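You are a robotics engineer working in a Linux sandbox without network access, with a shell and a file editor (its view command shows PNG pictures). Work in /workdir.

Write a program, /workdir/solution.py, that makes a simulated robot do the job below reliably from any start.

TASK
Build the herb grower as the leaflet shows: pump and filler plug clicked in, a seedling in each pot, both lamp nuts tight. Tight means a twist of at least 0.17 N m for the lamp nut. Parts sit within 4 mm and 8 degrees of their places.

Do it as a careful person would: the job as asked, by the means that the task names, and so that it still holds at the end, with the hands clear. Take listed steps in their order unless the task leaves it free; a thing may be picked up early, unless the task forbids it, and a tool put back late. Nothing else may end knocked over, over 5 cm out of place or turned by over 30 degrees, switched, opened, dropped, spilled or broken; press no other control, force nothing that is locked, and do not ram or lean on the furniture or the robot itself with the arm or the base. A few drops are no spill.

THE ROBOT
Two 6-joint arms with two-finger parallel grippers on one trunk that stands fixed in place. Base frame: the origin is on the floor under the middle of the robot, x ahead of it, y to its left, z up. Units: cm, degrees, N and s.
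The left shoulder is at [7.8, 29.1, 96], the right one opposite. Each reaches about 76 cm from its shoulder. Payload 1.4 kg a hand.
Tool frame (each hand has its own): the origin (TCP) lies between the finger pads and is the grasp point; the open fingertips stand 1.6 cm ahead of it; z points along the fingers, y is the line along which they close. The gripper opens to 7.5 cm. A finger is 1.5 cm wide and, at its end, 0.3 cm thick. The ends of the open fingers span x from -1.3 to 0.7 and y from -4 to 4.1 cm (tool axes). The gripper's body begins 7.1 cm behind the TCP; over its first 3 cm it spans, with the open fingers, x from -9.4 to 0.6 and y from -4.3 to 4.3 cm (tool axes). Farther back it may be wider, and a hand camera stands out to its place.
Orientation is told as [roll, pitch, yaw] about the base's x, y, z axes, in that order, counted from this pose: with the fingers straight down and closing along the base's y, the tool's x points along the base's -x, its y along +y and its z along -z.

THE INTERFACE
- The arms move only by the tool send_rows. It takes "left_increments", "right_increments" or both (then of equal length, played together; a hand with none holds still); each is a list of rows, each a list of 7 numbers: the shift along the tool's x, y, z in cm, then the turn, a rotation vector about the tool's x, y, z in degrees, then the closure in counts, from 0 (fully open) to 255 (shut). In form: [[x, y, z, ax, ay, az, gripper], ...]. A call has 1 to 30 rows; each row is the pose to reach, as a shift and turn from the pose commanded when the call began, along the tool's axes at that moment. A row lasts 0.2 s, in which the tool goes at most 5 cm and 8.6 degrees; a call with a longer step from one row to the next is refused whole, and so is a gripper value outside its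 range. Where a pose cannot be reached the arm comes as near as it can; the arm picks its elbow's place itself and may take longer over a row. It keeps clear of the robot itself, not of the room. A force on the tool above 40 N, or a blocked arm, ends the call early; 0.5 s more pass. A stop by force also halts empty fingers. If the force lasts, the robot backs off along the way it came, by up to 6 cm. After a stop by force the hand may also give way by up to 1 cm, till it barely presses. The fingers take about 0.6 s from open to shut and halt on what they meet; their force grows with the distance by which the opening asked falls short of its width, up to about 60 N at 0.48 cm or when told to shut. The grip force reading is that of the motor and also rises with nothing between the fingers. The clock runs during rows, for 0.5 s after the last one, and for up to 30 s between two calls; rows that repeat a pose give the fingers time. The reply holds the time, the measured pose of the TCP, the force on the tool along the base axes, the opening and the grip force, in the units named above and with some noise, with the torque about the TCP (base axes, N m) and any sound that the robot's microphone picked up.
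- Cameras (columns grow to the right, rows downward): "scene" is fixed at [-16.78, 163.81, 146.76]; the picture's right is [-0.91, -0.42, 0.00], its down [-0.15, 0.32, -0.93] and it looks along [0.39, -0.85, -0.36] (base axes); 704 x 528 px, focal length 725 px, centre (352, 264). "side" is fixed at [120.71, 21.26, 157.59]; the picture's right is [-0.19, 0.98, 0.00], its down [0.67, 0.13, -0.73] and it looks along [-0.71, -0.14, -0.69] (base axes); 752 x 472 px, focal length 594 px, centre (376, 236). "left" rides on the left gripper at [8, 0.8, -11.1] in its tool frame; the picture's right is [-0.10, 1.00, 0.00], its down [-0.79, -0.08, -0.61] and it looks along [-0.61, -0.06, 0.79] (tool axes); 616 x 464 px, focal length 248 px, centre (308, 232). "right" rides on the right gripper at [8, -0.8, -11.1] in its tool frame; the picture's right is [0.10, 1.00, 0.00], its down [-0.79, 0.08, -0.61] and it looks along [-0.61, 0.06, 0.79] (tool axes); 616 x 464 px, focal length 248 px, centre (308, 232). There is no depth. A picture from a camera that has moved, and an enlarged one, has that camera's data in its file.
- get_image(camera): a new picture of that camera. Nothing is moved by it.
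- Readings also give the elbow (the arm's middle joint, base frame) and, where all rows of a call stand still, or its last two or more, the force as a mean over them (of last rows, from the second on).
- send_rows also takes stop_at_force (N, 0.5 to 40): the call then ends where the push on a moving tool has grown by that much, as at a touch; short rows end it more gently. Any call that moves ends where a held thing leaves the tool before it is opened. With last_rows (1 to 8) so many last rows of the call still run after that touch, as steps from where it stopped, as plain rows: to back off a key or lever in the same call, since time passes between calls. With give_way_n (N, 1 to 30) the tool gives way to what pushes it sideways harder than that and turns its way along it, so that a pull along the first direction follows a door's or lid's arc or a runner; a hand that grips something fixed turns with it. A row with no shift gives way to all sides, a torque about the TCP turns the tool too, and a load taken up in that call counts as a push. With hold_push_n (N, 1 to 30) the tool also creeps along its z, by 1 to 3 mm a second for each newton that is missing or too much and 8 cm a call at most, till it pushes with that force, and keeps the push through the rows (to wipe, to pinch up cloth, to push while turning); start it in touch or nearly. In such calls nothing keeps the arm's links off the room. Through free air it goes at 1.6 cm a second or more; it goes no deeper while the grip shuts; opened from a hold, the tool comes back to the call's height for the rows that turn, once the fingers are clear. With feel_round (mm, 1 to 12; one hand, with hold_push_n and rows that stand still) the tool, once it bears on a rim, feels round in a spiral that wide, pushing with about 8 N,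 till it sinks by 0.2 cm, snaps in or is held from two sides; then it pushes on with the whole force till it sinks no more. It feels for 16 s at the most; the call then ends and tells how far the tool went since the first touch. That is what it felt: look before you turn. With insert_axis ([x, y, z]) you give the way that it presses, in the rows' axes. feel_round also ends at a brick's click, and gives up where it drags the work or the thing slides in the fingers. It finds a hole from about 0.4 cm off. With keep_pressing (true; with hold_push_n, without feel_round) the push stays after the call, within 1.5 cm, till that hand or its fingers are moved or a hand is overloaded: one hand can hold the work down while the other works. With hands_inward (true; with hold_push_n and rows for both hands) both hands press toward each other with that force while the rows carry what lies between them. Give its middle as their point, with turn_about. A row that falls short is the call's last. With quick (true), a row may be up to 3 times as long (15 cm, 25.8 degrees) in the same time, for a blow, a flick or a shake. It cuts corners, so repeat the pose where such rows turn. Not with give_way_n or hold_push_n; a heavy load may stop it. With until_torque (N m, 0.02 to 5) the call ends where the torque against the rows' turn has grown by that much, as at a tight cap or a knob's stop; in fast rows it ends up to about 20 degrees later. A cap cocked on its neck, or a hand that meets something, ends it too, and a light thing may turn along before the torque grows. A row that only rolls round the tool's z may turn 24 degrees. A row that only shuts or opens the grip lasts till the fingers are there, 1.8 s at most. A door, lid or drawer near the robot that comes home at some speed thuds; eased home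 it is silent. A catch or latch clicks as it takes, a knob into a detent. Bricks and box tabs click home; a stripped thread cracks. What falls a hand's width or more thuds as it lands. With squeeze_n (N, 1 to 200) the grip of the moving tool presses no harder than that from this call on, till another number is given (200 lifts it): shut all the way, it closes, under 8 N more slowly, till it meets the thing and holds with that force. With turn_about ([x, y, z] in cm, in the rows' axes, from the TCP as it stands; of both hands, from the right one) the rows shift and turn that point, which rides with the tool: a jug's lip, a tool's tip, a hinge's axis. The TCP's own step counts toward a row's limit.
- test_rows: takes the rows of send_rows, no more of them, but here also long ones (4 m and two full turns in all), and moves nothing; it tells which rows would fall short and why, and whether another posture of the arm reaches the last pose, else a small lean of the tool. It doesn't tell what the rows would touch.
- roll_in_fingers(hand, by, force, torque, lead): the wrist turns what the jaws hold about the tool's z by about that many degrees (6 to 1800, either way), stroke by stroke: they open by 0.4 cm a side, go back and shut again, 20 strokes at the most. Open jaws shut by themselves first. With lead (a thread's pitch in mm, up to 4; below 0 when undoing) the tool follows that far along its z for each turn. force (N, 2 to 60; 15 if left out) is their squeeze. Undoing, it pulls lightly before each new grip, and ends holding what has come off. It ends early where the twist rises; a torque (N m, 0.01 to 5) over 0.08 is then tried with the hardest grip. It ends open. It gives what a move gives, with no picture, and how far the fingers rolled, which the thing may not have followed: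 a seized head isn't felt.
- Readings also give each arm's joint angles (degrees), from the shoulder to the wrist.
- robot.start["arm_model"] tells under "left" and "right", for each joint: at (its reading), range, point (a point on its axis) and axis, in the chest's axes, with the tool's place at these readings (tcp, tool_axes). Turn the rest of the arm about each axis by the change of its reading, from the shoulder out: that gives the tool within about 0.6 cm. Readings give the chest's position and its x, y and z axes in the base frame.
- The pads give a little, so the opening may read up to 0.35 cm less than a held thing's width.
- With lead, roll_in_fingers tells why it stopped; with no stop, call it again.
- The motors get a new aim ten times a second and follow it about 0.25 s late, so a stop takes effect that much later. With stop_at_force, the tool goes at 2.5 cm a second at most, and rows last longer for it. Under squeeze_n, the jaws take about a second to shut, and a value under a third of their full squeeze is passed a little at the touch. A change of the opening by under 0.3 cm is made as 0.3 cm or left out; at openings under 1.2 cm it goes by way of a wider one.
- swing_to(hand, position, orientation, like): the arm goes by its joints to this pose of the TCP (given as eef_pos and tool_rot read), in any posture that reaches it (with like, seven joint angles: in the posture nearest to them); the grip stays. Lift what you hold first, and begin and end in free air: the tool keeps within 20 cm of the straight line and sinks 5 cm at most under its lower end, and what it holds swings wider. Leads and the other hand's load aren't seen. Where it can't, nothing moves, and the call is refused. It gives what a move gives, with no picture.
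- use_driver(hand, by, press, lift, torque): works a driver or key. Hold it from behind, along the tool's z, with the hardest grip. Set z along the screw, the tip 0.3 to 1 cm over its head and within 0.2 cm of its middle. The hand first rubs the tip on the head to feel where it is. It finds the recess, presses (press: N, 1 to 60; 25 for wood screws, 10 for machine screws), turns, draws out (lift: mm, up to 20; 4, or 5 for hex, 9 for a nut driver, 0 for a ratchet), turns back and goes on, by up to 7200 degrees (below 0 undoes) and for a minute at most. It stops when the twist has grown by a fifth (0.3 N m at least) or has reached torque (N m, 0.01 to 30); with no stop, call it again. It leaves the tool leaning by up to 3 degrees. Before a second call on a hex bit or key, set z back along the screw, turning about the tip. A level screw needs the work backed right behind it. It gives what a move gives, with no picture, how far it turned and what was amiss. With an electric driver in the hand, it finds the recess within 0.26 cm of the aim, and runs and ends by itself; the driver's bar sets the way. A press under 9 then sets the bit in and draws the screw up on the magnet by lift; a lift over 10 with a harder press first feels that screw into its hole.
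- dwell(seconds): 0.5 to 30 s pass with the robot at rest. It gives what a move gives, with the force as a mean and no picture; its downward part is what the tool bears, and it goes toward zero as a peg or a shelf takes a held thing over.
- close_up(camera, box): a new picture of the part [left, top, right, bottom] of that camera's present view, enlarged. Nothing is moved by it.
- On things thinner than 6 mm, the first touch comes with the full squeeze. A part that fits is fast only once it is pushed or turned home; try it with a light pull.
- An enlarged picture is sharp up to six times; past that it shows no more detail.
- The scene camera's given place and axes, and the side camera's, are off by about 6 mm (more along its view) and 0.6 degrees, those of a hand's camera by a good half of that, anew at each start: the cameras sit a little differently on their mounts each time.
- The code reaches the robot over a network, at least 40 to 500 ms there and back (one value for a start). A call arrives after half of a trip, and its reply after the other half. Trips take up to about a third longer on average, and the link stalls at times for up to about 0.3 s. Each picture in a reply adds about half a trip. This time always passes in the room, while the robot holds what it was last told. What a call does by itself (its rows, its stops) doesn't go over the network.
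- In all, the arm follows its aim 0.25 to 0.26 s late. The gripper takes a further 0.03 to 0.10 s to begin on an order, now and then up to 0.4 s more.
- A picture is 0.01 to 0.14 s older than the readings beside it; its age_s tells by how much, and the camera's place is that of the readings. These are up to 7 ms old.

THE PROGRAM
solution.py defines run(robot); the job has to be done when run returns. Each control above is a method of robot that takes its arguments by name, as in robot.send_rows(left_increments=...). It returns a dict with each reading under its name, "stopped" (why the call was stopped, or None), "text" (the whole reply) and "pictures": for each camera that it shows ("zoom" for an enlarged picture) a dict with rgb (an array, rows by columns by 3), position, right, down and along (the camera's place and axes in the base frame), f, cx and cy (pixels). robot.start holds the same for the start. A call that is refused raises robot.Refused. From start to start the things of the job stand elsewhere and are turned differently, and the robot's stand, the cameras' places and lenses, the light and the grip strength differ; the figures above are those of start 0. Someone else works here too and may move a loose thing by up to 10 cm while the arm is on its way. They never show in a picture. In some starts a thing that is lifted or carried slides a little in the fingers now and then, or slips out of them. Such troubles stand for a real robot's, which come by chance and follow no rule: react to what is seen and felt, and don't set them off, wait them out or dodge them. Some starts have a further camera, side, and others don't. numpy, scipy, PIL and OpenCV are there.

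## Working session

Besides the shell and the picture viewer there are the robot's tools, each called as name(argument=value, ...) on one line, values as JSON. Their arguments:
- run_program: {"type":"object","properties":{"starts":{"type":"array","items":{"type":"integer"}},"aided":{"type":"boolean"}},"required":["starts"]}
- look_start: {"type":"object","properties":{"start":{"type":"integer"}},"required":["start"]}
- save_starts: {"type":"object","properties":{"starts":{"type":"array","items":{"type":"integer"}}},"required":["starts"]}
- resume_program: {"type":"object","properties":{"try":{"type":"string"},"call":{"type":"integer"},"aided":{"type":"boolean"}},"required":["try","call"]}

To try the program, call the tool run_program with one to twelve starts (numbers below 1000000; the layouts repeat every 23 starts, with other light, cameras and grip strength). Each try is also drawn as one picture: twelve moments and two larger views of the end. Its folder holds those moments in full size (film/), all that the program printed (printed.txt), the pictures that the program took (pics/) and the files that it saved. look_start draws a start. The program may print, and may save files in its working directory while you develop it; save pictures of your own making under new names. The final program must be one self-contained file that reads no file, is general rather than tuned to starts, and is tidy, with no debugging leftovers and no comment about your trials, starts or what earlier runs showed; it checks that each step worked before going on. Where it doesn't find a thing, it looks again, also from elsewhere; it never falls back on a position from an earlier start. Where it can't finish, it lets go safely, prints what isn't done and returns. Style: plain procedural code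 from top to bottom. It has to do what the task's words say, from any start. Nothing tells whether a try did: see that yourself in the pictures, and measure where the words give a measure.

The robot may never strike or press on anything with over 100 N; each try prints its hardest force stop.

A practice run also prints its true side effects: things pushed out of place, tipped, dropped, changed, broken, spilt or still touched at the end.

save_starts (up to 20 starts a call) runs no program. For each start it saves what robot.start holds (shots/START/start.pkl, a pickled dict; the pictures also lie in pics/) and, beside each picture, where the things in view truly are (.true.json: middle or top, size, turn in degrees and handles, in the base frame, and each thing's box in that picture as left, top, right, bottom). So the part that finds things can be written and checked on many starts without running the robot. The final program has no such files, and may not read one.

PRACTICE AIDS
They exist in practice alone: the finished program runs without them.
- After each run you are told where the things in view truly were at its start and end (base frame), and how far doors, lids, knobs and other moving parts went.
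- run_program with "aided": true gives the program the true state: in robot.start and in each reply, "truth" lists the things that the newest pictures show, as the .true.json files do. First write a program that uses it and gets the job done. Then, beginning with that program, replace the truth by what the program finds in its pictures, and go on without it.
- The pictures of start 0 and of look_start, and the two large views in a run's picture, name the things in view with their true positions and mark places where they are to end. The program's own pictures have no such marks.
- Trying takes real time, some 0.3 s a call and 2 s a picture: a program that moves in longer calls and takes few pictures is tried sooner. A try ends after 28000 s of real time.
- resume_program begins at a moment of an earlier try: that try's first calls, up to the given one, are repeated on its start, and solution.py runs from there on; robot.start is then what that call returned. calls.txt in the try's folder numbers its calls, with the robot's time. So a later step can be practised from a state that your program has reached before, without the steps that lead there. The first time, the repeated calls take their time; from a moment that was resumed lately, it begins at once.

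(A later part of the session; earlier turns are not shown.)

```bash
cd /workdir && ls && wc -l src/*.py && grep -n "def shut_on" -A60 src/skills.py && cat dev/y5.py && cat dev/t47.py
```

```text
__pycache__
dev
pics
runs
shots
solution.py
src
start0
tmp
   178 src/arms.py
   130 src/calib.py
   190 src/find.py
   125 src/fit.py
   125 src/geo.py
   135 src/ground.py
    44 src/hand.py
   213 src/job.py
   146 src/kin.py
    33 src/parts.py
   325 src/plan.py
   321 src/seat.py
    81 src/see.py
   424 src/skills.py
    20 src/survey.py
  2490 total
56:def shut_on(hand, kind):
57-    """Shut the fingers on a part.
58-
59-    They move by jerks of over 0.3 cm, so on a seedling they make just one, from where it ends in a light hold."""
60-    arm, width = ARMS[hand], WIDTHS[kind]
61-    if kind != "seedling":
62-        set_fingers(hand, width - 1, SQUEEZES[kind])
63-        return
64-    for count in range(8):
65-        set_fingers(hand, width + 0.29)
66-        if arm["width"] > width + 0.17:
67-            set_fingers(hand, width - 0.06, SQUEEZES[kind])
68-            if JOB["reply"][hand + "_grip_force"] > 2:
69-                return
70-            width -= 0.025
71-        else:
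72-            set_fingers(hand, width + 0.7 + 0.1 * count)
73-
74-
75-def grips(hand, kind):
76-    return -0.6 < ARMS[hand]["width"] - WIDTHS[kind] < 0.35 and JOB["reply"][hand + "_grip_force"] > 0.6
77-
78-
79-def bearing(hand, q, point, force):
80-    """How far the joints have to be asked beyond where they are, to push with a force at a point."""
81-    _, places, axes = chain(hand, q)
82-    return np.degrees(np.cross(axes, point - places) @ force / 100 / STIFFNESS)
83-
84-
85-def press(hand, T, point, force):
86-    """Bear straight down on a point from a tool pose, then ease off."""
87-    q, = path_through(hand, [T])
88-    beyond = bearing(hand, q, point, -force * UP)
89-    follow(hand, [q + share * beyond for share in (0.3, 0.53, 0.77, 1, 1, 1, 0.5, 0.5 / force)])
90-    say(' pressed', force, miss_of(hand, T), ARMS[hand]["force"], JOB["clicked"])  # DEV
91-
92-
93-# ---------------------------------------------------------------- close looks
94-
95-def look(cameras, points, margin):
96-    """Enlarged views of some points and what is round them, from those of the cameras that have any in their picture."""
97-    return [take(camera, np.vstack([points + margin * nudge for nudge in ALL_NUDGES[:, :3]])) for camera in cameras
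98-            for view in [camera_now(camera)] if in_picture(view, *project(view, points), 10).any()]
99-
100-
101-def corners_of(body):
102-    return apply(body["T"], body["shape"]["skin"])
103-
104-
105-def grower():
106-    """The tank and all that has been built onto it. Each has its seat, which is its pose in the tank's frame."""
107-    return [body for body in JOB["scene"] if "seat" in body]
108-
109-
110-def whole_grower(doubt=1.0):
111-    """The grower as a group to be fitted, with each part put back on its seat."""
112-    T = of_kind("tank")[0]["T"]
113-    for body in grower():
114-        body["T"] = T @ body["seat"]
115-    return grower(), (0.15 * doubt, 0.15 * doubt, 0.03, 0.02, 0.02, 0.6 * doubt), T
116-
def run(robot):
    def out(r): DEV['r'] = r; return r['right_grip_width'], r['right_grip_force'], int(bool(r['stopped'])), r['left_grip_width'], r['time']
    def to(c, **k): return out(robot.send_rows(right_increments=[[0, 0, 0, 0, 0, 0, c]], left_increments=[[0, 0, 0, 0, 0, 0, c]], **k))
    to(104, squeeze_n=200); bad = 0; r0 = DEV['r']
    for i in range(400):
        to(104 + i % 23, squeeze_n=200)
        a = to(147)
        r = to(155, squeeze_n=1)
        n = r
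        if i % 4 == 0: n = to(155)
        if i % 4 == 2: n = out(robot.swing_to(hand='right', position=r0['right_eef_pos'], orientation=r0['right_tool_rot'], like=r0['right_joint angles']))
        print('B', 147, a[0], *r[:3], 0, a[3], r[3], round(r[4] - a[4], 1), i % 4, n[0], n[1], n[3])
        bad = bad + 1 if r[1] < 0.3 and r[0] < 2.93 else 0
        if bad == 4: break
import sys,collections,numpy as np
R=[list(map(float,l.split()[1:])) for l in open('/workdir/runs/%s/log.txt'%sys.argv[1]) if l.startswith('B')]
print(len(R)); print(*R[-7:],sep='\n')
C=collections.defaultdict(list)
for r in R: C[r[0],r[1],r[2]].append(r[3:5])
for k in sorted(C): print(k,len(C[k]),np.round(np.mean(C[k],0),1))
C=collections.defaultdict(list)
for r in R: C[r[5]].append('%.2f>%.2f'%(r[6],r[7]))
for k in sorted(C): print(k,dict(collections.Counter(C[k])))
```

```bash
cd /workdir && cat dev/build.sh && cat dev/wrap.py && grep -n "def set_fingers" -A25 src/skills.py
```

```text
#!/bin/bash
# usage: build.sh [dev file replacing job's run]
cd /workdir; : > tmp/sol.py
for f in kin geo hand parts arms see fit calib survey ground find plan skills seat job; do [ -f src/$f.py ] && cat src/$f.py >> tmp/sol.py; done
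if [ "$1" = final ]; then grep -v '# DEV$' tmp/sol.py > solution.py; else cat tmp/sol.py "$@" dev/wrap.py > solution.py; fi
python -m py_compile solution.py; wc -l solution.py

import pickle, time, sys, os, traceback
np.set_printoptions(precision=2, suppress=True, linewidth=200)
DEV = dict(log=[], n=0, t0=time.time())
def _strip(r):
    return {**{k: v for k, v in r.items() if k != 'arm_model'}, 'pictures': {c: {k: v for k, v in p.items() if k != 'rgb'} for c, p in r['pictures'].items()}}
class _Proxy:
    def __init__(s, robot): s.r = robot; s.start = robot.start; s.Refused = robot.Refused
    def __getattr__(s, name):
        def f(**kw):
            try: r = getattr(s.r, name)(**kw)
            except s.Refused as e:
                print('REFUSED', name, e); raise
            DEV['n'] += 1; pickle.dump((name, kw, _strip(r)), DEV['log']); DEV['log'].flush()
            if r.get('truth'): DEV['truth'] = r['truth']
            if r.get('stopped'): print('    STOP', r['stopped'])
            extra = [l for l in r['text'].split('\n') if not l.startswith(('stopped', 'time', 'left_', 'right_', 'chest', 'taken', 'left joints', 'right joints', 'truth'))]
            if any(extra) and name == 'send_rows': print('    #%d' % DEV['n'], ' | '.join(extra)[:260])
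            return r
        return f
def say(*a): print('[%d %.0fs]' % (DEV['n'], JOB['reply']['time']), *[round(float(x), 2) if isinstance(x, float) else x for x in a], flush=True)
def keep(tag=''):
    if not DEV.get('replay'): pickle.dump(({k: v for k, v in JOB.items() if k not in ('robot', 'reply', 'views')}, ARMS), open('state_%d.pkl' % DEV['n'], 'wb'))
    say('kept', tag)
def restore(robot, run, n):
    import glob
    J, A = pickle.load(open('/workdir/runs/%s/state_%d.pkl' % (run, n), 'rb'))
    JOB.clear(); JOB.update(J, robot=robot); ARMS.update(A); note(robot.start); DEV['n'] = n; JOB.setdefault('grace', 0.4); JOB.setdefault('tries', dict.fromkeys(HANDS, 0)); JOB['lost'] = {k: v for k, v in JOB['lost'].items() if isinstance(v, dict)}
    for b in of_kind(*COUNTS): b['shape'] = SHAPES[b['kind']]
    for l in JOB['lenses'].values(): l['gain'] = np.float32(l['gain'])
    for b in of_kind('tank', 'pump', 'plug', 'nut'):
        if b.get('done') or b['kind'] == 'tank': b['fast'] = True
    for a in ARMS.values(): a.setdefault('aim', a['T']); a.setdefault('lead', np.zeros(6))
def shot(views, lines, tag=''):
    ims = []
    for v in views:
        im = np.uint8(255 * np.clip((v['smooth'] * v['gain'])[..., ::-1] / 255, 0, 1) ** 0.7).copy()
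        for l in lines:
            if l['view'] is v:
                for q, g in zip(project(v, apply(l['body']['T'], l['local']))[0], l['off'] < 2): cv2.circle(im, (int(q[0] * 16), int(q[1] * 16)), 14, (255, 255, 0) if g else (0, 0, 255), -1, cv2.LINE_AA, 4)
        im = cv2.resize(im, (616, 464)); cv2.putText(im, '%d %s %s' % (DEV['n'], v['camera'], tag), (4, 20), 0, 0.7, (0, 255, 255), 2); ims.append(im)
    if ims: cv2.imwrite('f%04d.jpg' % DEV['n'], np.hstack(ims))
NAMES = {'grower tank': 'tank', 'pot deck': 'deck', 'grow pot': 'pot', 'seedling plug': 'seedling', 'lamp post': 'post', 'lamp bar': 'bar', 'water pump': 'pump', 'filler plug': 'plug', 'lamp nut': 'nut'}
def dump_route(hand, goal):
    pickle.dump(({k: v for k, v in JOB.items() if k not in ('robot', 'reply')}, ARMS, hand, goal), open('route_%d.pkl' % DEV['n'], 'wb'))
def resumed(robot):
    if 'RESUME' in globals(): restore(robot, *RESUME); globals().update(begin=lambda r: 0, get_to_know=lambda: 0)
def final_truth():
    if DEV.get('truth'):
        for c in HANDS:
            take(c)
            for t in DEV['truth']: DEV.setdefault('all', {})[t['name'], tuple(t['centre'])] = t
        T = [t for t in DEV['all'].values() if t['name'] == 'grower tank'][0]; F = inv(pose(np.array(T['centre']) - 3 * UP, turn(T['yaw'] * UP)))
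        print('FINAL', *['%s %s %s |' % (NAMES.get(t['name']), apply(F, t['centre']).round(1), t['tilt']) for k, t in sorted(DEV['all'].items())])
def truly(b, truth=None):
    c = middle_of(b); L = [t for t in truth or DEV.get('truth') or [] if NAMES.get(t['name']) == b['kind']]
    if not L: return ''
    t = min(L, key=lambda t: np.linalg.norm(c - t['centre']))
    return 'err %s tilt %.1f/%s' % (c - t['centre'], angle(b['T'][:3, 2], UP), t['tilt'])
_print = print
def print(*a, **k):
    k.pop('flush', 0)
    if 'out' not in DEV: DEV['out'] = open('log.txt', 'w')
    _print(*a, file=DEV['out'], flush=True, **k)
_run = run
def run(robot):
    DEV.update(log=open('calls.pkl', 'wb'), n=0, t0=time.time(), truth=robot.start.get('truth'))
    pickle.dump(robot.start, DEV['log'])
    try: _run(_Proxy(robot))
    except Exception: print(traceback.format_exc()); _print(traceback.format_exc()[-700:])
    finally:
        _print('real %.0f s, cpu %.0f s, %d MB' % (time.time() - DEV['t0'], time.process_time(), __import__('resource').getrusage(0).ru_maxrss / 1024))
44:def set_fingers(hand, width, squeeze=200):
45-    arm = ARMS[hand]
46-    arm["counts"] = counts_for(width)
47-    for _ in range(4):
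48-        before = arm["width"]
49-        with contextlib.suppress(Trouble):
50-            send({hand: [arm["command"]]}, squeeze_n=squeeze)
51-        say('   fingers', arm["width"], JOB["reply"][hand + "_grip_force"], arm["force"])  # DEV
52-        if min(abs(arm["width"] - before), abs(arm["width"] - width)) < 0.12:
53-            return
54-
55-
56-def shut_on(hand, kind):
57-    """Shut the fingers on a part.
58-
59-    They move by jerks of over 0.3 cm, so on a seedling they make just one, from where it ends in a light hold."""
60-    arm, width = ARMS[hand], WIDTHS[kind]
61-    if kind != "seedling":
62-        set_fingers(hand, width - 1, SQUEEZES[kind])
63-        return
64-    for count in range(8):
65-        set_fingers(hand, width + 0.29)
66-        if arm["width"] > width + 0.17:
67-            set_fingers(hand, width - 0.06, SQUEEZES[kind])
68-            if JOB["reply"][hand + "_grip_force"] > 2:
69-                return
```

```bash
cd /workdir; ls dev; ls runs | head -150
```

```text
barreach.py
build.sh
design.py
dims.py
dims2.py
e1.py
e2.py
e3.py
e4.py
e5.py
expbase.py
fitj.py
fm.py
free.py
gt.py
lib.py
mock.py
mont.py
pba.py
pba2.py
pba3.py
pm.py
rep.sh
s1.py
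s2.py
s3.py
sfm.py
shapes0.py
show.sh
sub.py
survey.py
t1.py
t10.py
t11.py
t12.py
t13.py
t14.py
t15.py
t16.py
t17.py
t18.py
t19.py
t2.py
t20.py
t21.py
t22.py
t23.py
t24.py
t25.py
t26.py
t27.py
t28.py
t29.py
t3.py
t30.py
t31.py
t32.py
t33.py
t34.py
t35.py
t36.py
t37.py
t38.py
t39.py
t4.py
t40.py
t41.py
t42.py
t43.py
t44.py
t45.py
t46.py
t47.py
t5.py
t6.py
t7.py
t8.py
t9.py
tcal.py
track.py
truths.py
tsweep.py
wrap.py
x1.py
x2.py
x3.py
y1.py
y2.py
y3.py
y4.py
y5.py
003_start1
004_start0
005_start0
006_start0
007_start0
007_start1
007_start2
007_start3
008_start0
009_start0
010_start2
011_start0
011_start12
011_start14
011_start16
011_start17
011_start19
011_start20
011_start21
011_start3
011_start4
011_start5
011_start8
012_start16
012_start17
012_start3
012_start4
013_start0
013_start12
013_start3
013_start5
014_start0
015_start0
016_start0
017_start0
018_start0
019_start0
020_start0
021_start0
022_start0
023_start0
024_start0
025_start0
026_start0
027_start0
028_start0
029_start0
030_start0
031_start0
032_start0
032_start1
032_start10
032_start11
032_start2
032_start3
032_start4
032_start5
032_start6
032_start7
032_start8
032_start9
033_start10
034_start4
035_start10
036_start10
037_start10
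038_start0
038_start1
038_start10
038_start11
038_start12
038_start2
038_start3
038_start5
038_start6
038_start7
038_start8
038_start9
039_start0
040_start0
041_start0
042_start0
043_start0
044_start0
045_start0
046_start0
047_start2
048_start1
048_start13
048_start14
048_start15
048_start16
048_start17
048_start18
048_start19
048_start20
048_start21
048_start3
048_start6
049_start20
050_start22
050_start23
050_start24
050_start25
050_start26
050_start29
050_start36
050_start38
050_start39
050_start40
050_start41
050_start44
051_start27
051_start28
051_start30
051_start31
051_start32
051_start33
051_start34
051_start35
051_start37
051_start42
051_start43
051_start69
052_start42
053_start100
053_start101
053_start102
053_start103
053_start104
053_start105
053_start106
053_start107
053_start108
053_start109
053_start110
053_start111
054_start111
055_start111
056_start111
057_start111
mock0
mock4
mock5
x050_start23
x050_start24
x050_start26
x050_start41
```

```bash
cd /workdir && cat src/skills.py
```

```text
# ---------------------------------------------------------------- fine moves

# The joints' stiffness in N m a radian, and the angles by which their friction can hold them off their aim.
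STIFFNESS = np.array([80.0, 80.0, 80.0, 10.0, 10.0, 10.0])
STICKING = np.array([0.3, 0.3, 0.5, 0.7, 0.7, 0.6])


def led(hand, T):
    """The pose to aim at: as far beyond the one wanted as the joints' friction has been found to need."""
    lead = ARMS[hand]["lead"]
    return pose(T[:3, 3] + lead[:3], turn(lead[3:]) @ T[:3, :3])


def miss_of(hand, T):
    return np.r_[T[:3, 3] - ARMS[hand]["T"][:3, 3], turn_of(T @ inv(ARMS[hand]["T"]))]


def glide(hand, T, step=1.0):
    follow(hand, path_through(hand, in_steps(ARMS[hand]["aim"], [led(hand, T)], step, 6)))
    return miss_of(hand, T)


def home_in(hand, T, within, tries=4):
    for _ in range(tries):
        miss = glide(hand, T)
        say('   home', miss, ARMS[hand]["force"])  # DEV
        if np.all(np.abs(miss) < within * np.array([1, 1, 1.5, 8, 8, 8])):
            return
        ARMS[hand]["lead"] += 0.7 * np.clip(miss, -0.5, 0.5)


def lift(hand, rise):
    """Raise a hand, as far as it can go of the way asked."""
    ARMS[hand]["lead"] = np.zeros(6)
    for share in (1, 0.7, 0.4):
        above = over(hand, ARMS[hand]["T"], share * rise)
        if above is not None:
            glide(hand, above)
            return


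def set_fingers(hand, width, squeeze=200):
    arm = ARMS[hand]
    arm["counts"] = counts_for(width)
    for _ in range(4):
        before = arm["width"]
        with contextlib.suppress(Trouble):
            send({hand: [arm["command"]]}, squeeze_n=squeeze)
        say('   fingers', arm["width"], JOB["reply"][hand + "_grip_force"], arm["force"])  # DEV
        if min(abs(arm["width"] - before), abs(arm["width"] - width)) < 0.12:
            return


def shut_on(hand, kind):
    """Shut the fingers on a part.

    They move by jerks of over 0.3 cm, so on a seedling they make just one, from where it ends in a light hold."""
    arm, width = ARMS[hand], WIDTHS[kind]
    if kind != "seedling":
        set_fingers(hand, width - 1, SQUEEZES[kind])
        return
    for count in range(8):
        set_fingers(hand, width + 0.29)
        if arm["width"] > width + 0.17:
            set_fingers(hand, width - 0.06, SQUEEZES[kind])
            if JOB["reply"][hand + "_grip_force"] > 2:
                return
            width -= 0.025
        else:
            set_fingers(hand, width + 0.7 + 0.1 * count)


def grips(hand, kind):
    return -0.6 < ARMS[hand]["width"] - WIDTHS[kind] < 0.35 and JOB["reply"][hand + "_grip_force"] > 0.6


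def bearing(hand, q, point, force):
    """How far the joints have to be asked beyond where they are, to push with a force at a point."""
    _, places, axes = chain(hand, q)
    return np.degrees(np.cross(axes, point - places) @ force / 100 / STIFFNESS)


def press(hand, T, point, force):
    """Bear straight down on a point from a tool pose, then ease off."""
    q, = path_through(hand, [T])
    beyond = bearing(hand, q, point, -force * UP)
    follow(hand, [q + share * beyond for share in (0.3, 0.53, 0.77, 1, 1, 1, 0.5, 0.5 / force)])
    say(' pressed', force, miss_of(hand, T), ARMS[hand]["force"], JOB["clicked"])  # DEV


# ---------------------------------------------------------------- close looks

def look(cameras, points, margin):
    """Enlarged views of some points and what is round them, from those of the cameras that have any in their picture."""
    return [take(camera, np.vstack([points + margin * nudge for nudge in ALL_NUDGES[:, :3]])) for camera in cameras
            for view in [camera_now(camera)] if in_picture(view, *project(view, points), 10).any()]


def corners_of(body):
    return apply(body["T"], body["shape"]["skin"])


def grower():
    """The tank and all that has been built onto it. Each has its seat, which is its pose in the tank's frame."""
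    return [body for body in JOB["scene"] if "seat" in body]


def whole_grower(doubt=1.0):
    """The grower as a group to be fitted, with each part put back on its seat."""
    T = of_kind("tank")[0]["T"]
    for body in grower():
        body["T"] = T @ body["seat"]
    return grower(), (0.15 * doubt, 0.15 * doubt, 0.03, 0.02, 0.02, 0.6 * doubt), T


def refit(views, groups, reaches=(0.5, 0.25, 0.12), steady=False):
    """Fit bodies anew, but let none that is round spin about its axis."""
    round_ones = [(body, body["T"]) for group in groups for body in group[0] if SYMMETRY.get(body["kind"], 180) < 90]
    lines = fit(views, groups, JOB["scene"], reaches, steady)
    for body, before in round_ones:
        body["T"] = body["T"] @ pose(R=turn(-turn_of(inv(before) @ body["T"]) * UP))
    if not steady: shot(views, lines); say('  refit', *['%s n%d m%.2f w%.2f %s |' % (g[0][0]['kind'], g[0][0]['seen'], g[0][0]['match'], g[0][0]['weakest'], truly(g[0][0])) for g in groups])  # DEV


def track_grower(views):
    """Fit the grower where it stood, or farther off if it fits much better there, as it does after a push."""
    tank = of_kind("tank")[0]

    def tried(T, reaches):
        tank["T"] = T
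        refit(views, [whole_grower()], reaches, True)
        return sum(body["seen"] * body["match"] for body in grower()), tank["T"]
    stood = tank["T"]
    score, pushed = tried(stood, (1.0, 0.5, 0.25, 0.15))
    if score > 20 + 1.15 * tried(stood, (0.3, 0.15))[0]:
        say('  pushed', pushed[:3, 3] - stood[:3, 3])  # DEV
        tried(pushed, (0.15,))


def sight(hand, body):
    """Look closely at a loose part and correct its pose. It is given up as lost if it isn't there."""
    doubt = (0.4, 0.4, 0.03, 1, 1, 4) if body["square"] else (0.4, 0.4, 0.1, 5, 5, 5)
    refit(look([hand], corners_of(body), 1.5), [alone(body, *doubt)], (0.9, 0.5, 0.25, 0.12))
    if body["weakest"] < 0.45 * 0.85 ** JOB["attempt"]:
        lose(body)
        raise Trouble("the %s isn't where it was" % body["kind"])


def is_gone(body):
    """Whether the last views should have shown a body and didn't."""
    return body["seen"] > 40 and body["weakest"] < 0.3 * 0.85 ** JOB["attempt"]


def has_moved():
    """Whether the last views missed the plainest part of the grower: the deck once that is on, else the tank."""
    return is_gone(next(body for body in of_kind("deck") + of_kind("tank") if "seat" in body))


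def lose(body):
    forget(body)
    body.pop("seat", None)
    JOB["lost"][body["kind"]] = body


def follow_slip(hand, views):
    """Try whether a load that was just fitted fits better as slid or swung between the fingers, and leave it so if it does."""
    arm, body = ARMS[hand], ARMS[hand]["load"]
    pad, last, seen = arm["T"] @ pose(PAD * UP), arm["T"] @ arm["grasp"], max(body["seen"], 60)

    def score():
        return body["match"] * min(1, math.sqrt(body["seen"] / seen))
    step = min(20, 90 / np.linalg.norm(corners_of(body) - pad[:3, 3], axis=1).max())
    slips = list(itertools.product((0 * UP, -0.9 * UP), sorted(step * np.arange(-4, 5), key=abs)))
    best, T, slipped = max(score() + 0.12, 0.45), body["T"], False
    say('  slip? held %.2f' % score())  # DEV
    for slide, swing in slips + [(side * np.cross(UP, pad[:3, 1]), 0) for side in (-1.6, 1.6)]:
        if best < (0.8 if slipped else 0.95) and abs(swing) < 45:
            body["T"] = shifted(about(pad[:3, 3], swing * pad[:3, 1]) @ last, slide)
            refit(views, [([body], LOOSE_HOLD, pad)], (1.0, 0.6, 0.3, 0.12), True)
            if score() > best:
                best, T, slipped = score(), body["T"], True
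    if slipped: say('  SLIPPED %.2f' % best, gap(T, arm["T"] @ arm["taken"]))  # DEV
    body["T"] = T
    return slipped


def measure(hand, points, host=None):
    """Find how a load sits in the hand, and where the part of the grower stands that is to take it."""
    arm, body = ARMS[hand], ARMS[hand]["load"]
    if not grips(hand, body["kind"]):
        raise Trouble("the %s has left the fingers" % body["kind"])
    views = look(HANDS if host else [hand], points, 12 if body["kind"] == "deck" else 4)
    groups = [([body], FIRM_HOLD, arm["T"] @ pose(PAD * UP))]
    if host:
        track_grower(views)
        groups.append(alone(host, 0.1, 0.1, 0.02, 0.01, 0.01, 0.3))
    body["T"] = arm["T"] @ arm["taken"]
    refit(views, groups, (0.4, 0.25, 0.12))
    if follow_slip(hand, views):
        refit(views, groups, (0.35, 0.2, 0.12))
        arm["taken"] = inv(arm["T"]) @ body["T"]
    arm["grasp"] = inv(arm["T"]) @ body["T"]
    if host and (has_moved() if host["kind"] == "tank" else is_gone(host) and host["match"] < 0.6):
        raise Trouble("the %s isn't where it was" % host["kind"])


# ---------------------------------------------------------------- taking and putting

# How far a load may be from where it is believed to be in the fingers, along and about the tool's axes.
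FIRM_HOLD, LOOSE_HOLD = (0.12, 0.06, 0.12, 1, 2, 1), (0.6, 0.06, 0.6, 1.5, 12, 1.5)


def pick(hand, body, T):
    arm, kind = ARMS[hand], body["kind"]
    hold = inv(body["T"]) @ T
    park(other_of(hand))
    hover(hand, T, 5, opening_for(kind, False))
    sight(hand, body)
    if max(np.divide(gap(T, body["T"] @ hold), (0.4, 4))) > 1 and \
            crowding(hand, body["T"] @ hold, 5, opening_for(kind, False), world_for(hand)) == np.inf:
        raise Trouble("the %s lies otherwise than it seemed to" % kind)
    T = body["T"] @ hold
    home_in(hand, pose(0.6 * T[:3, 3] + 0.4 * arm["T"][:3, 3], T[:3, :3]), 0.2)
    home_in(hand, T, 0.1, 3)
    shut_on(hand, kind)
    if not grips(hand, kind):
        set_fingers(hand, opening_for(kind, False))
        lose(body)
        raise Trouble("the fingers missed the %s" % kind)
    off = pose(-PAD * UP) @ inv(arm["T"]) @ T @ pose(PAD * UP)
    grasp = pose(PAD * UP + off[:3, 3] * [1, 0, 1], turn(turn_of(off) * [0, 1, 0])) @ pose(-PAD * UP) @ inv(hold)
    arm.update(load=body, grasp=grasp, taken=grasp, sources=[body["T"]] if body["square"] else [])
    lift(hand, 5)


def carry(hand, station, seated):
    """Bring a load over a place, turned as suits the arm best. Gives that turn."""
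    arm, kind = ARMS[hand], ARMS[hand]["load"]["kind"]
    world, rise = world_with(hand, arm["load"], station), rise_of(kind, seated)
    tools = station @ spins_of(kind) @ inv(arm["grasp"])
    costs = [cost + (cost < np.inf and crowding(hand, shifted(T, 0.4 * UP), rise - 0.4, opening_for(kind, seated) - 0.3, world))
             for T, cost in zip(tools, awkwardness(hand, tools))]
    if min(costs) == np.inf:
        raise Trouble("the %s can't be put there as it is held" % kind)
    best = np.argmin(costs + CHANCE.uniform(0, 4 * JOB["attempt"], len(costs)))
    hover(hand, tools[best], rise)
    return spins_of(kind)[best]


def offer(hand, station, host=None):
    """Bring a load over a place, told in the frame of its host if it has one, and look at it there.

    Gives the place, turned as the load is."""
    arm = ARMS[hand]
    for _ in range(3):
        place = host["T"] @ station if host else station
        spin, before = carry(hand, place, bool(host)), arm["grasp"]
        measure(hand, np.vstack([corners_of(arm["load"]), place[:3, 3] + 3 * UP]), host)
        if max(np.divide(gap(inv(before), inv(arm["grasp"])), (0.4, 5))) < 1:
            break
    return station @ spin


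def let_go(hand, rise, seated):
    arm = ARMS[hand]
    kind, arm["load"] = arm["load"]["kind"], None
    set_fingers(hand, opening_for(kind, seated))
    lift(hand, rise)


def set_down(hand, rest):
    arm, body = ARMS[hand], ARMS[hand]["load"]
    rest = offer(hand, rest)
    T = rest @ inv(arm["grasp"])
    home_in(hand, shifted(T, 0.8 * UP), 0.15)
    glide(hand, shifted(T, -0.1 * UP), 0.4)
    let_go(hand, 5, False)
    body.update(T=rest, square=True)
    sight(hand, body)


def set_down_anywhere(hand):
    """Put a load down at the nearest free place that the hand can get to, else where it came from, else with one edge first."""
    arm, body = ARMS[hand], ARMS[hand]["load"]
    kind = body["kind"]

    def cost(rest):
        return awkwardness(hand, rest @ spins_of(kind) @ inv(arm["grasp"])).min() + math.dist(rest[:3, 3], arm["T"][:3, 3]) / 8
    for rest in (rest for tipped in (0, 20, 45) for rest in sorted(free_rests(body, 80, tipped), key=cost)[:15] + arm["sources"]):
        with contextlib.suppress(Trouble):
            set_down(hand, rest)
        if not (arm["load"] and grips(hand, kind)):
            break
    if arm["load"]:
        raise Trouble("the %s can't be put down" % kind)


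def put_aside(body, away_from):
    for rest in free_rests(body, 60):
        plan = clearances(rest[None, :3, 3], away_from + grower(), 10)[0] > 9 and rest[2, 2] > 0.9 and plan_moves(body, rest, [])
        if plan and plan[3] < 25:
            pick(plan[0], body, plan[1])
            set_down(plan[0], rest)
            return


def clear_site(tank):
    """Move aside each nut that would be hard to get at once the lamp stands."""
    lamp = [dict(kind="lamp", shape=SHAPES[kind], T=tank["T"] @ pose([x, 0, height]))
            for kind, _, places, height, _ in STEPS if kind in ("post", "bar") for x in places]
    for nut in of_kind("nut"):
        now = plan_moves(nut, nut["T"], [])
        JOB["scene"] += lamp
        then = plan_moves(nut, nut["T"], [])
        del JOB["scene"][-len(lamp):]
        say('site', middle_of(nut), now and now[3], then and then[3])  # DEV
        if now and (not then or then[3] > max(now[3] + 8, 30)):
            put_aside(nut, [dict(tank, T=shifted(tank["T"], 10 * unit(tank["T"][:3, 3] * [1, 1, 0])))])


def plan_draw(bar, seat):
    """How best to hook the shut fingers behind the bar and draw it nearer: the hand, its two poses and the bar's last one."""
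    turns = np.array([pose(R=tool_turn(*angles)) for angles in itertools.product(range(-120, 121, 15), range(0, 51, 10), range(-50, 51, 10))])
    others = world_of([body for body in JOB["scene"] if body["kind"] not in ("table", "mat", "bar", "nut")], [])
    T, plans = bar["T"], []
    far = np.sign(T[:2, 1] @ T[:2, 3])
    for x in (-14.5, 0, 14.5):
        for pull in range(2, 11):
            drawn = T @ (about(np.array([-0.6 * x, 0, 0]), -np.degrees(far * pull / (1.6 * x)) * UP) if x else pose([0, -far * pull, 0]))
            if room_of([dict(bar, T=drawn)], others) < 0.2:
                break
            plan = plan_moves(bar, seat, [], drawn)
            tools = np.array([pose(apply(T, [x, far * y, 0.55])) @ turns @ pose(-1.55 * UP) for y in (3.3, 2.7 - pull)])
            for hand in HANDS:
                cost = awkwardness(hand, tools).sum(0) + 20 * (turns[:, :3, 2] @ T[:3, 1]) ** 2
                plans += [((plan[3] if plan else 70) + cost[i] / 2 - 2 * pull, hand, tools[:, i], drawn) for i in np.argsort(cost)[:6]]
    for cost, hand, tools, drawn in sorted(plans, key=lambda plan: plan[0]):
        world = world_with(hand, bar, shifted(T, -2 * UP))
        if cost < np.inf and sum(crowding(hand, tool, 4, 0, world) for tool in tools) < np.inf:
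            print('   draw', round(cost, 1), hand, tools[:, :3, 3].ravel(), tools[0, :3, 2], turn_of(drawn @ inv(T)), joints_for(hand, tools[0]).round())  # DEV
            return hand, *tools, drawn
    return None


def draw_bar(bar, hand, behind, near, drawn):
    swept = [dict(bar, T=between(bar["T"], drawn, share)) for share in (0.3, 0.7, 1)]
    for nut in of_kind("nut"):
        if clearances(middle_of(nut)[None], swept, 5)[0] < 4:
            put_aside(nut, swept)
    park(other_of(hand))
    hover(hand, behind, 4, 0.2)
    before = bar["T"]
    sight(hand, bar)
    if max(np.divide(gap(before, bar["T"]), (0.5, 2))) > 1:
        return
    home_in(hand, shifted(behind, 1.4 * UP), 0.2, 1)
    home_in(hand, behind, 0.2, 2)
    glide(hand, shifted(near, np.clip(glide(hand, near, 0.7)[:3], -1.2, 1.2) * [1, 1, 0.5]))
    say('pulled', miss_of(hand, near), ARMS[hand]["force"])  # DEV
    glide(hand, between(near, behind, 0.2))
    lift(hand, 4)
    bar["T"] = drawn
    refit([take(hand)], [alone(bar, 1.5, 1.5, 0.03, 0.1, 0.1, 6)], (2.5, 1.5, 0.8, 0.4, 0.2))


def draw_tank(tank):
    """Slide the grower toward the robot by its sockets, one after the other, to make room behind it."""
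    far = np.sign(tank["T"][:2, 1] @ tank["T"][:2, 3])
    others = world_of([body for body in JOB["scene"] if "seat" not in body and body["kind"] not in ("table", "mat")], [])
    goals = (tank["T"] @ pose([x, -far * y, 0]) for y in (4, 2.5) for x in (0, 2.5, -2.5, 5, -5))
    goal = next((goal for goal in goals if room_of([dict(tank, T=goal)], others) > 0.4), None)
    if goal is None:
        raise Trouble("there is no room to get at the bar")
    for socket in np.outer(SOCKETS, [1.03, 0, 0]) + 4 * UP:
        holds = [pose(socket, tool_turn(*angles)) @ pose(-PAD * UP)
                 for angles in itertools.product((0, 180), range(-60, 61, 10), (0, -12, 12))]
        ways = [(awkwardness(hand, goal @ hold) + crowding(hand, tank["T"] @ hold, 4, 4.5, world), hand, hold)
                for hand in HANDS for world in [world_with(hand, tank, tank["T"])] for hold in holds]
        cost, hand, hold = min(ways, key=lambda way: way[0])
        if cost == np.inf:
            continue
        park(other_of(hand))
        hover(hand, tank["T"] @ hold, 4, 4.5)
        track_grower(look([hand], corners_of(tank), 3))
        home_in(hand, tank["T"] @ hold, 0.2)
        set_fingers(hand, 3.3)
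        glide(hand, shifted(goal @ hold, np.clip(glide(hand, goal @ hold, 0.5)[:3], -1.2, 1.2) * [1, 1, 0]), 0.5)
        say('slid', hand, hold[:3, 2], miss_of(hand, goal @ hold), ARMS[hand]["force"])  # DEV
        glide(hand, ARMS[hand]["T"])
        set_fingers(hand, 4.5)
        lift(hand, 4)
        find_grower(tank)


def bring(kind, seat):
    """Get a loose part into a hand so that it can be put on a seat, by way of other places if need be. Gives the hand."""
    for _ in range(9):
        loose = sorted((body for body in of_kind(kind) if "seat" not in body), key=lambda body: math.dist(middle_of(body), seat[:3, 3]))
        plans = [(*plan, body) for body in loose for plan in [plan_moves(body, seat, [])] if plan]
        for count, body in enumerate(loose * 2):
            if all(plan[3] > (100 if kind == "bar" else 48 if count else 32) for plan in plans):
                plans += [(*plan, body) for plan in [plan_moves(body, seat, free_rests(body))] if plan]
        if plans:
            hand, T, rest, cost, body = min(plans, key=lambda plan: plan[3])
            say('take', kind, hand, cost, middle_of(body), 'tilt %d' % angle(body["T"][:3, 2], UP), 'tool', T[:3, 2], 'rest', rest is not None and rest[:3, 3])  # DEV
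            pick(hand, body, T)
            if rest is None:
                return hand
            set_down(hand, rest)
        elif kind == "bar" and loose[0]["square"]:
            draw = plan_draw(loose[0], seat)
            if draw:
                draw_bar(loose[0], *draw)
            else:
                draw_tank(*of_kind("tank"))
                raise Trouble("the tank stood too near the bar")
        elif JOB["grace"] < 0.75:
            JOB["grace"] += 0.1
        elif loose:
            lose(loose[0])
            break
    raise Trouble("no way was found to get the %s to its seat" % kind)
```

```bash
cd /workdir && grep -l squeeze_n dev/*.py; for f in dev/y1.py dev/y2.py dev/y3.py dev/y4.py; do echo "== $f"; cat $f | head -30; done; for d in runs/03[9]_start0 runs/04[0-6]_start0 runs/02[0-9]_start0 runs/03[01]_start0; do echo "== $d"; ls $d | head -8 | tr '\n' ' '; echo; head -c 400 $d/printed.txt; done
```

```text
dev/mock.py
dev/t46.py
dev/x2.py
dev/y2.py
dev/y5.py
== dev/y1.py
_r2 = run
def run(robot):
    DEV['soft'] = abs(robot.start['truth'][0]['centre'][0] + sum(robot.start['left_eef_pos'])) * 100 % 4 < 1
    _r2(robot)
== dev/y2.py
def raw(hand, counts, n=1, **kw):
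    r = JOB['robot'].send_rows(**{hand + '_increments': [[0] * 6 + [counts]] * n}, **kw)
    _print('%.1f' % r['time'], 'asked %.2f' % (7.5 - counts / 34.3), kw, r[hand + '_grip_width'], r[hand + '_grip_force'], r[hand + '_eef_pos'], r['stopped'])
def run(robot):
    JOB['robot'] = robot
    n = len(os.listdir('/workdir/tmp/cnt')); open('/workdir/tmp/cnt/%d' % n, 'w')
    c = (189, 255, 162)[n]
    raw('left', c, squeeze_n=5); raw('left', c, squeeze_n=5)
    robot.close_up(camera='left', box=[228, 130, 428, 280])
== dev/y3.py
def bad_bar(hand, tank, seat):
    if DEV.get('bad') or abs(sum(JOB['robot'].start['left_eef_pos'])) * 100 % 3 >= 1: return hang_bar(hand, tank, seat)
    DEV['bad'] = 1; say('BAD BAR')
    arm, tip = ARMS[hand], 17.15 * UP
    held = offer(hand, leaning(tank, seat), tank)
    keys = sorted(np.outer(SOCKETS, [1, 0, 0]), key=lambda key: np.linalg.norm(apply(arm["grasp"], key)))
    posts = [min(of_kind("post"), key=lambda post: math.dist(middle_of(post), apply(tank["T"] @ held, key))) for key in keys]
    def pitched(rise): return (tank["T"] @ held)[:3, :3] @ turn([0, -np.degrees(rise / (2 * keys[1][0])), 0])
    next(find_mouth(hand, keys[0], posts[0], tip, lambda h: pitched(2.2)))
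    for h in (1, 0): glide(hand, pose(apply(posts[1]['T'], tip) + [0.7, 0, h], pitched(h + 1.8)) @ pose(-keys[1]) @ inv(arm['grasp']))
    let_go(hand, 4, True)
    return seat @ pose(R=turn([0, 0, 180 * (held[0, 0] < 0)]))
STEPS = tuple((*s[:4], bad_bar) if s[0] == 'bar' else s for s in STEPS)
== dev/y4.py
RESUME=('051_start42', 511)
== runs/039_start0
calls.txt film.png printed.txt solution.py 
163 5 2.70/1.7(2.3s)!>2.70/2.7
255 2 2.61/5.9(2.0s)>2.61/5.9 2.61/6.2(2.0s)>2.61/6.2 2.64/6.4(2.3s)>2.61/5.7 2.61/5.4(2.0s)>2.61/5.3 2.67/3.6(1.8s)>2.67/2.9 2.73/2.2(2.0s)>2.73/1.8
255 3 2.67/3.7(2.2s)>2.67/3.9 2.67/5.0(2.0s)>2.67/4.6 2.64/5.3(2.0s)>2.64/5.4 2.64/5.9(2.0s)>2.64/6.3 2.64/5.6(2.0s)>2.64/5.9 2.70/3.4(1.9s)>2.70/2.8
255 5 2.64/7.3(2.0s)>2.64/7.3 2.70/3.8(1.8s)>2.70/4.1 2.64/7.4(2.0s)>== runs/040_start0
calls.txt film.png printed.txt solution.py 
150 200 3.48>3.06/0.1(1.0s) 3.48>3.06/0.0(1.0s) 3.48>3.06/0.0(1.0s) 3.48>3.06/0.1(1.0s)
153 200 3.36>3.00/0.7(0.9s) 3.39>3.00/0.4(1.0s) 3.39>3.00/0.8(0.9s) 3.42>3.00/0.4(1.0s)
155 200 3.30>2.94/2.1(1.0s) 3.33>2.97/1.4(5.8s) 3.36>2.94/0.0(1.7s) 3.33>2.94/0.2(1.0s)
156 200 3.33>2.94/0.1(1.4s) 3.33>2.94/0.0(1.2s) 3.33>2.94/0.1(1.2s) 3.33>2.94/0.1(1.1s)
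157 200 3.33>2.85/0.0(1.1s) 3.33>2.85/0.1(1.2s) == runs/041_start0
calls.txt film.png printed.txt solution.py 
104 1 2.91/2.7(1.8) 2.94/1.8(1.8) 2.91/3.1(1.8) 2.88/4.2(1.8) 3.00/1.0(1.6) 2.79/10.9(1.6) 3.00/0.4(1.5) 2.94/2.6(1.6)
125 1 2.91/3.4(1.4) 2.88/4.3(1.4) 2.85/4.6(1.4) 2.91/2.6(1.4) 2.73/17.8(1.4) 2.79/5.1(1.3) 2.76/5.5(1.4) 2.88/1.0(1.2)
70 1 2.76/5.0(2.7) 2.70/19.0(2.4) 2.73/4.8(2.5) 2.61/16.3(2.6) 2.67/3.9(2.5) 2.58/6.1(3.2) 2.49/17.9(2.6) 2.61/1.6(2.6)
104 2 2.55/3.2(2.0) 2.58/2.5(1.9) 2.55/3.1== runs/042_start0
calls.txt film.png printed.txt solution.py 
153 14 3.36>3.00/0.6(1.3s) 3.48>3.00/0.9(0.8s) 3.51>3.00/0.0(1.0s) 3.51>3.00/0.0(1.0s) 3.51>3.03/0.5(0.8s)
153 30 3.93>3.03/0.4(5.6s) 3.93>3.03/0.6(5.5s) 3.93>3.03/0.2(0.8s) 3.93>3.03/0.3(5.6s) 4.02>3.03/0.2(0.8s)
153 50 4.44>3.03/0.0(5.6s) 4.53>3.03/0.0(0.9s) 4.53>3.03/0.1(1.0s) 4.53>3.03/0.1(0.9s) 4.62>3.03/0.0(1.0s)
155 14 3.33>2.97/1.8(1.3s) 3.36>2.97/1.2(5.6s) 3.48>2.82/7.2(1.2s) 3.42>2.94/1.== runs/043_start0
calls.txt film.png printed.txt solution.py 
158 10 2 3.18>2.85/5.2(1.0s)!>5.3 2.97>2.88/4.8(0.9s)!>4.4 3.18>2.85/4.6(1.0s)!>5.2 3.06>2.88/0.1(1.3s)>0.0 3.09>2.79/0.0(1.3s)>0.1 3.18>2.79/0.1(0.8s)>0.1 3.00>2.61/0.1(0.8s)>0.1 3.21>2.82/0.1(1.3s)>0.1 3.12>2.82/0.0(1.2s)>0.0 3.12>2.73/0.0(1.3s)>0.3
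159 10 2 3.03>2.79/0.1(1.3s)>0.1 2.91>2.82/0.0(1.3s)>0.0 2.91>2.91/0.1(1.2s)>0.0 3.12>2.82/0.0(0.8s)>0.0 3.03>2.61/0.0(0.8s)>0.1 3.03>2.73/0.0(0.8s)== runs/044_start0
calls.txt film.png printed.txt solution.py 
146 255 1 3.18>2.85/4.9(1.0) 3.15>2.85/5.2(0.9) 3.24>2.97/1.2(1.0) 3.18>2.85/5.2(1.0) 3.15>2.85/5.2(1.2) 3.24>2.91/3.3(0.9) 3.21>2.88/4.3(1.2) 3.18>2.85/4.3(1.4) 3.15>2.91/3.3(0.9) 3.21>2.88/3.9(1.0) 3.18>2.85/5.3(1.0) 3.15>2.85/5.6(0.9) 3.15>2.91/3.4(1.0) 3.21>2.94/1.9(0.8) 3.24>2.97/1.8(0.9) 3.15>2.85/5.6(1.0) 3.15>2.85/5.3(1.0) 3.24>2.91/2.9(0.9) 3.21>2.88/4.4(1.0) 3.18>2.91/3.1(0.8) 3.21>2.88/== runs/045_start0
calls.txt film.png printed.txt solution.py 
146 158 1 3.18>2.85/4.9(1.3) 3.15>2.85/5.2(1.2) 3.24>2.91/3.2(1.0) 3.21>2.88/4.3(0.8) 3.18>2.91/2.2(1.2) 3.21>2.88/4.0(0.8) 3.18>2.88/4.9(1.3)! 3.18>2.85/5.6(1.3)! 3.15>2.91/2.9(1.2) 3.21>2.88/4.0(1.3) 3.18>2.85/5.3(1.1)! 3.15>2.85/5.9(1.0)! 3.24>2.91/3.1(1.0) 3.21>2.88/4.4(0.8) 3.18>2.85/5.5(1.0)! 3.15>2.85/5.4(1.0)! 3.24>2.91/3.7(1.0) 3.21>2.94/2.0(1.3) 3.24>2.91/3.0(1.3) 3.21>2.88/4.7(0.8) 3.18== runs/046_start0
calls.txt film.png printed.txt solution.py 
149 255 2 3.06>2.70/5.9(1.5) 3.12>2.79/4.6(0.9) 3.09>2.82/2.4(1.0) 3.12>2.79/4.1(1.0) 3.09>2.82/2.6(1.0) 3.12>2.79/3.8(0.9) 3.09>2.76/4.5(1.0) 3.15>2.82/3.1(1.0) 3.12>2.85/1.1(0.9) 3.15>2.79/3.5(1.0) 3.09>2.76/4.5(0.8) 3.06>2.76/5.5(0.9) 3.15>2.82/3.6(1.0) 3.12>2.79/4.5(1.0) 3.09>2.76/5.3(0.9) 3.15>2.82/2.7(1.0) 3.12>2.79/4.0(1.0) 3.09>2.82/2.7(0.9) 3.12>2.79/3.9(1.0) 3.09>2.76/5.0(1.0) 3.15>2.67/== runs/020_start0
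calls.txt f0350.jpg f0358.jpg f0363.jpg f0366.jpg f0374.jpg f0379.jpg f0381.jpg 
real 244 s, cpu 31 s
== runs/021_start0
calls.txt f0411.jpg f0421.jpg film.png log.pkl log.txt printed.txt solution.py 
Traceback (most recent call last):
  File "solution.py", line 1766, in run
    try: _run(_Proxy(robot))
         ~~~~^^^^^^^^^^^^^^^
  File "solution.py", line 1712, in run
    hand = bring(bar, seat); keep('bar held')
  File "solution.py", line 1653, in bring
    draw_bar(body); keep('swung'); continue
    ~~~~~~~~^^^^^^
  File "solution.py", line 1608, in draw_bar
    hand, behind, near, motion == runs/022_start0
calls.txt f0405.jpg f0413.jpg f0419.jpg f0427.jpg f0429.jpg f0438.jpg f0440.jpg 
real 239 s, cpu 17 s
== runs/023_start0
calls.txt f0477.jpg film.png log.pkl log.txt printed.txt solution.py 
^^^^^^^^^^^^^^^^^^^^^^^^^^^^^^^^^^^^^^^^^^^^^^^^^^^^^^
  File "solution.py", line 1215, in go
    path = route(hand, goal)
  File "solution.py", line 1179, in route
    if all(map(clear, chance.permutation([q for a, b in legs for q in by_joints(hand, a, b, 1.5, 5)]))):
                                                                      ~~~~~~~~~^^^^^^^^^^^^^^^^^^^^
  File "solution.py", line 500== runs/024_start0
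calls.txt f0477.jpg f0492.jpg f0499.jpg film.png log.pkl log.txt printed.txt 
real 79 s, cpu 3 s
== runs/025_start0
calls.txt film.png log.pkl log.txt printed.txt solution.py state_491.pkl state_497.pkl 
real 58 s, cpu 1 s
== runs/026_start0
calls.txt film.png log.pkl log.txt printed.txt solution.py state_500.pkl state_509.pkl 
real 57 s, cpu 1 s
== runs/027_start0
calls.txt film.png log.pkl log.txt printed.txt solution.py state_513.pkl state_517.pkl 
real 466 s, cpu 3 s
== runs/028_start0
calls.txt film.png log.pkl log.txt printed.txt solution.py 
real 130 s, cpu 2 s
== runs/029_start0
calls.txt f0118.jpg f0125.jpg f0132.jpg f0139.jpg film.png log.pkl log.txt 
real 62 s, cpu 3 s
== runs/030_start0
calls.txt film.png log.pkl log.txt printed.txt solution.py 
real 88 s, cpu 1 s
== runs/031_start0
calls.txt film.png log.pkl log.txt printed.txt solution.py 
real 11 s, cpu 1 s
```

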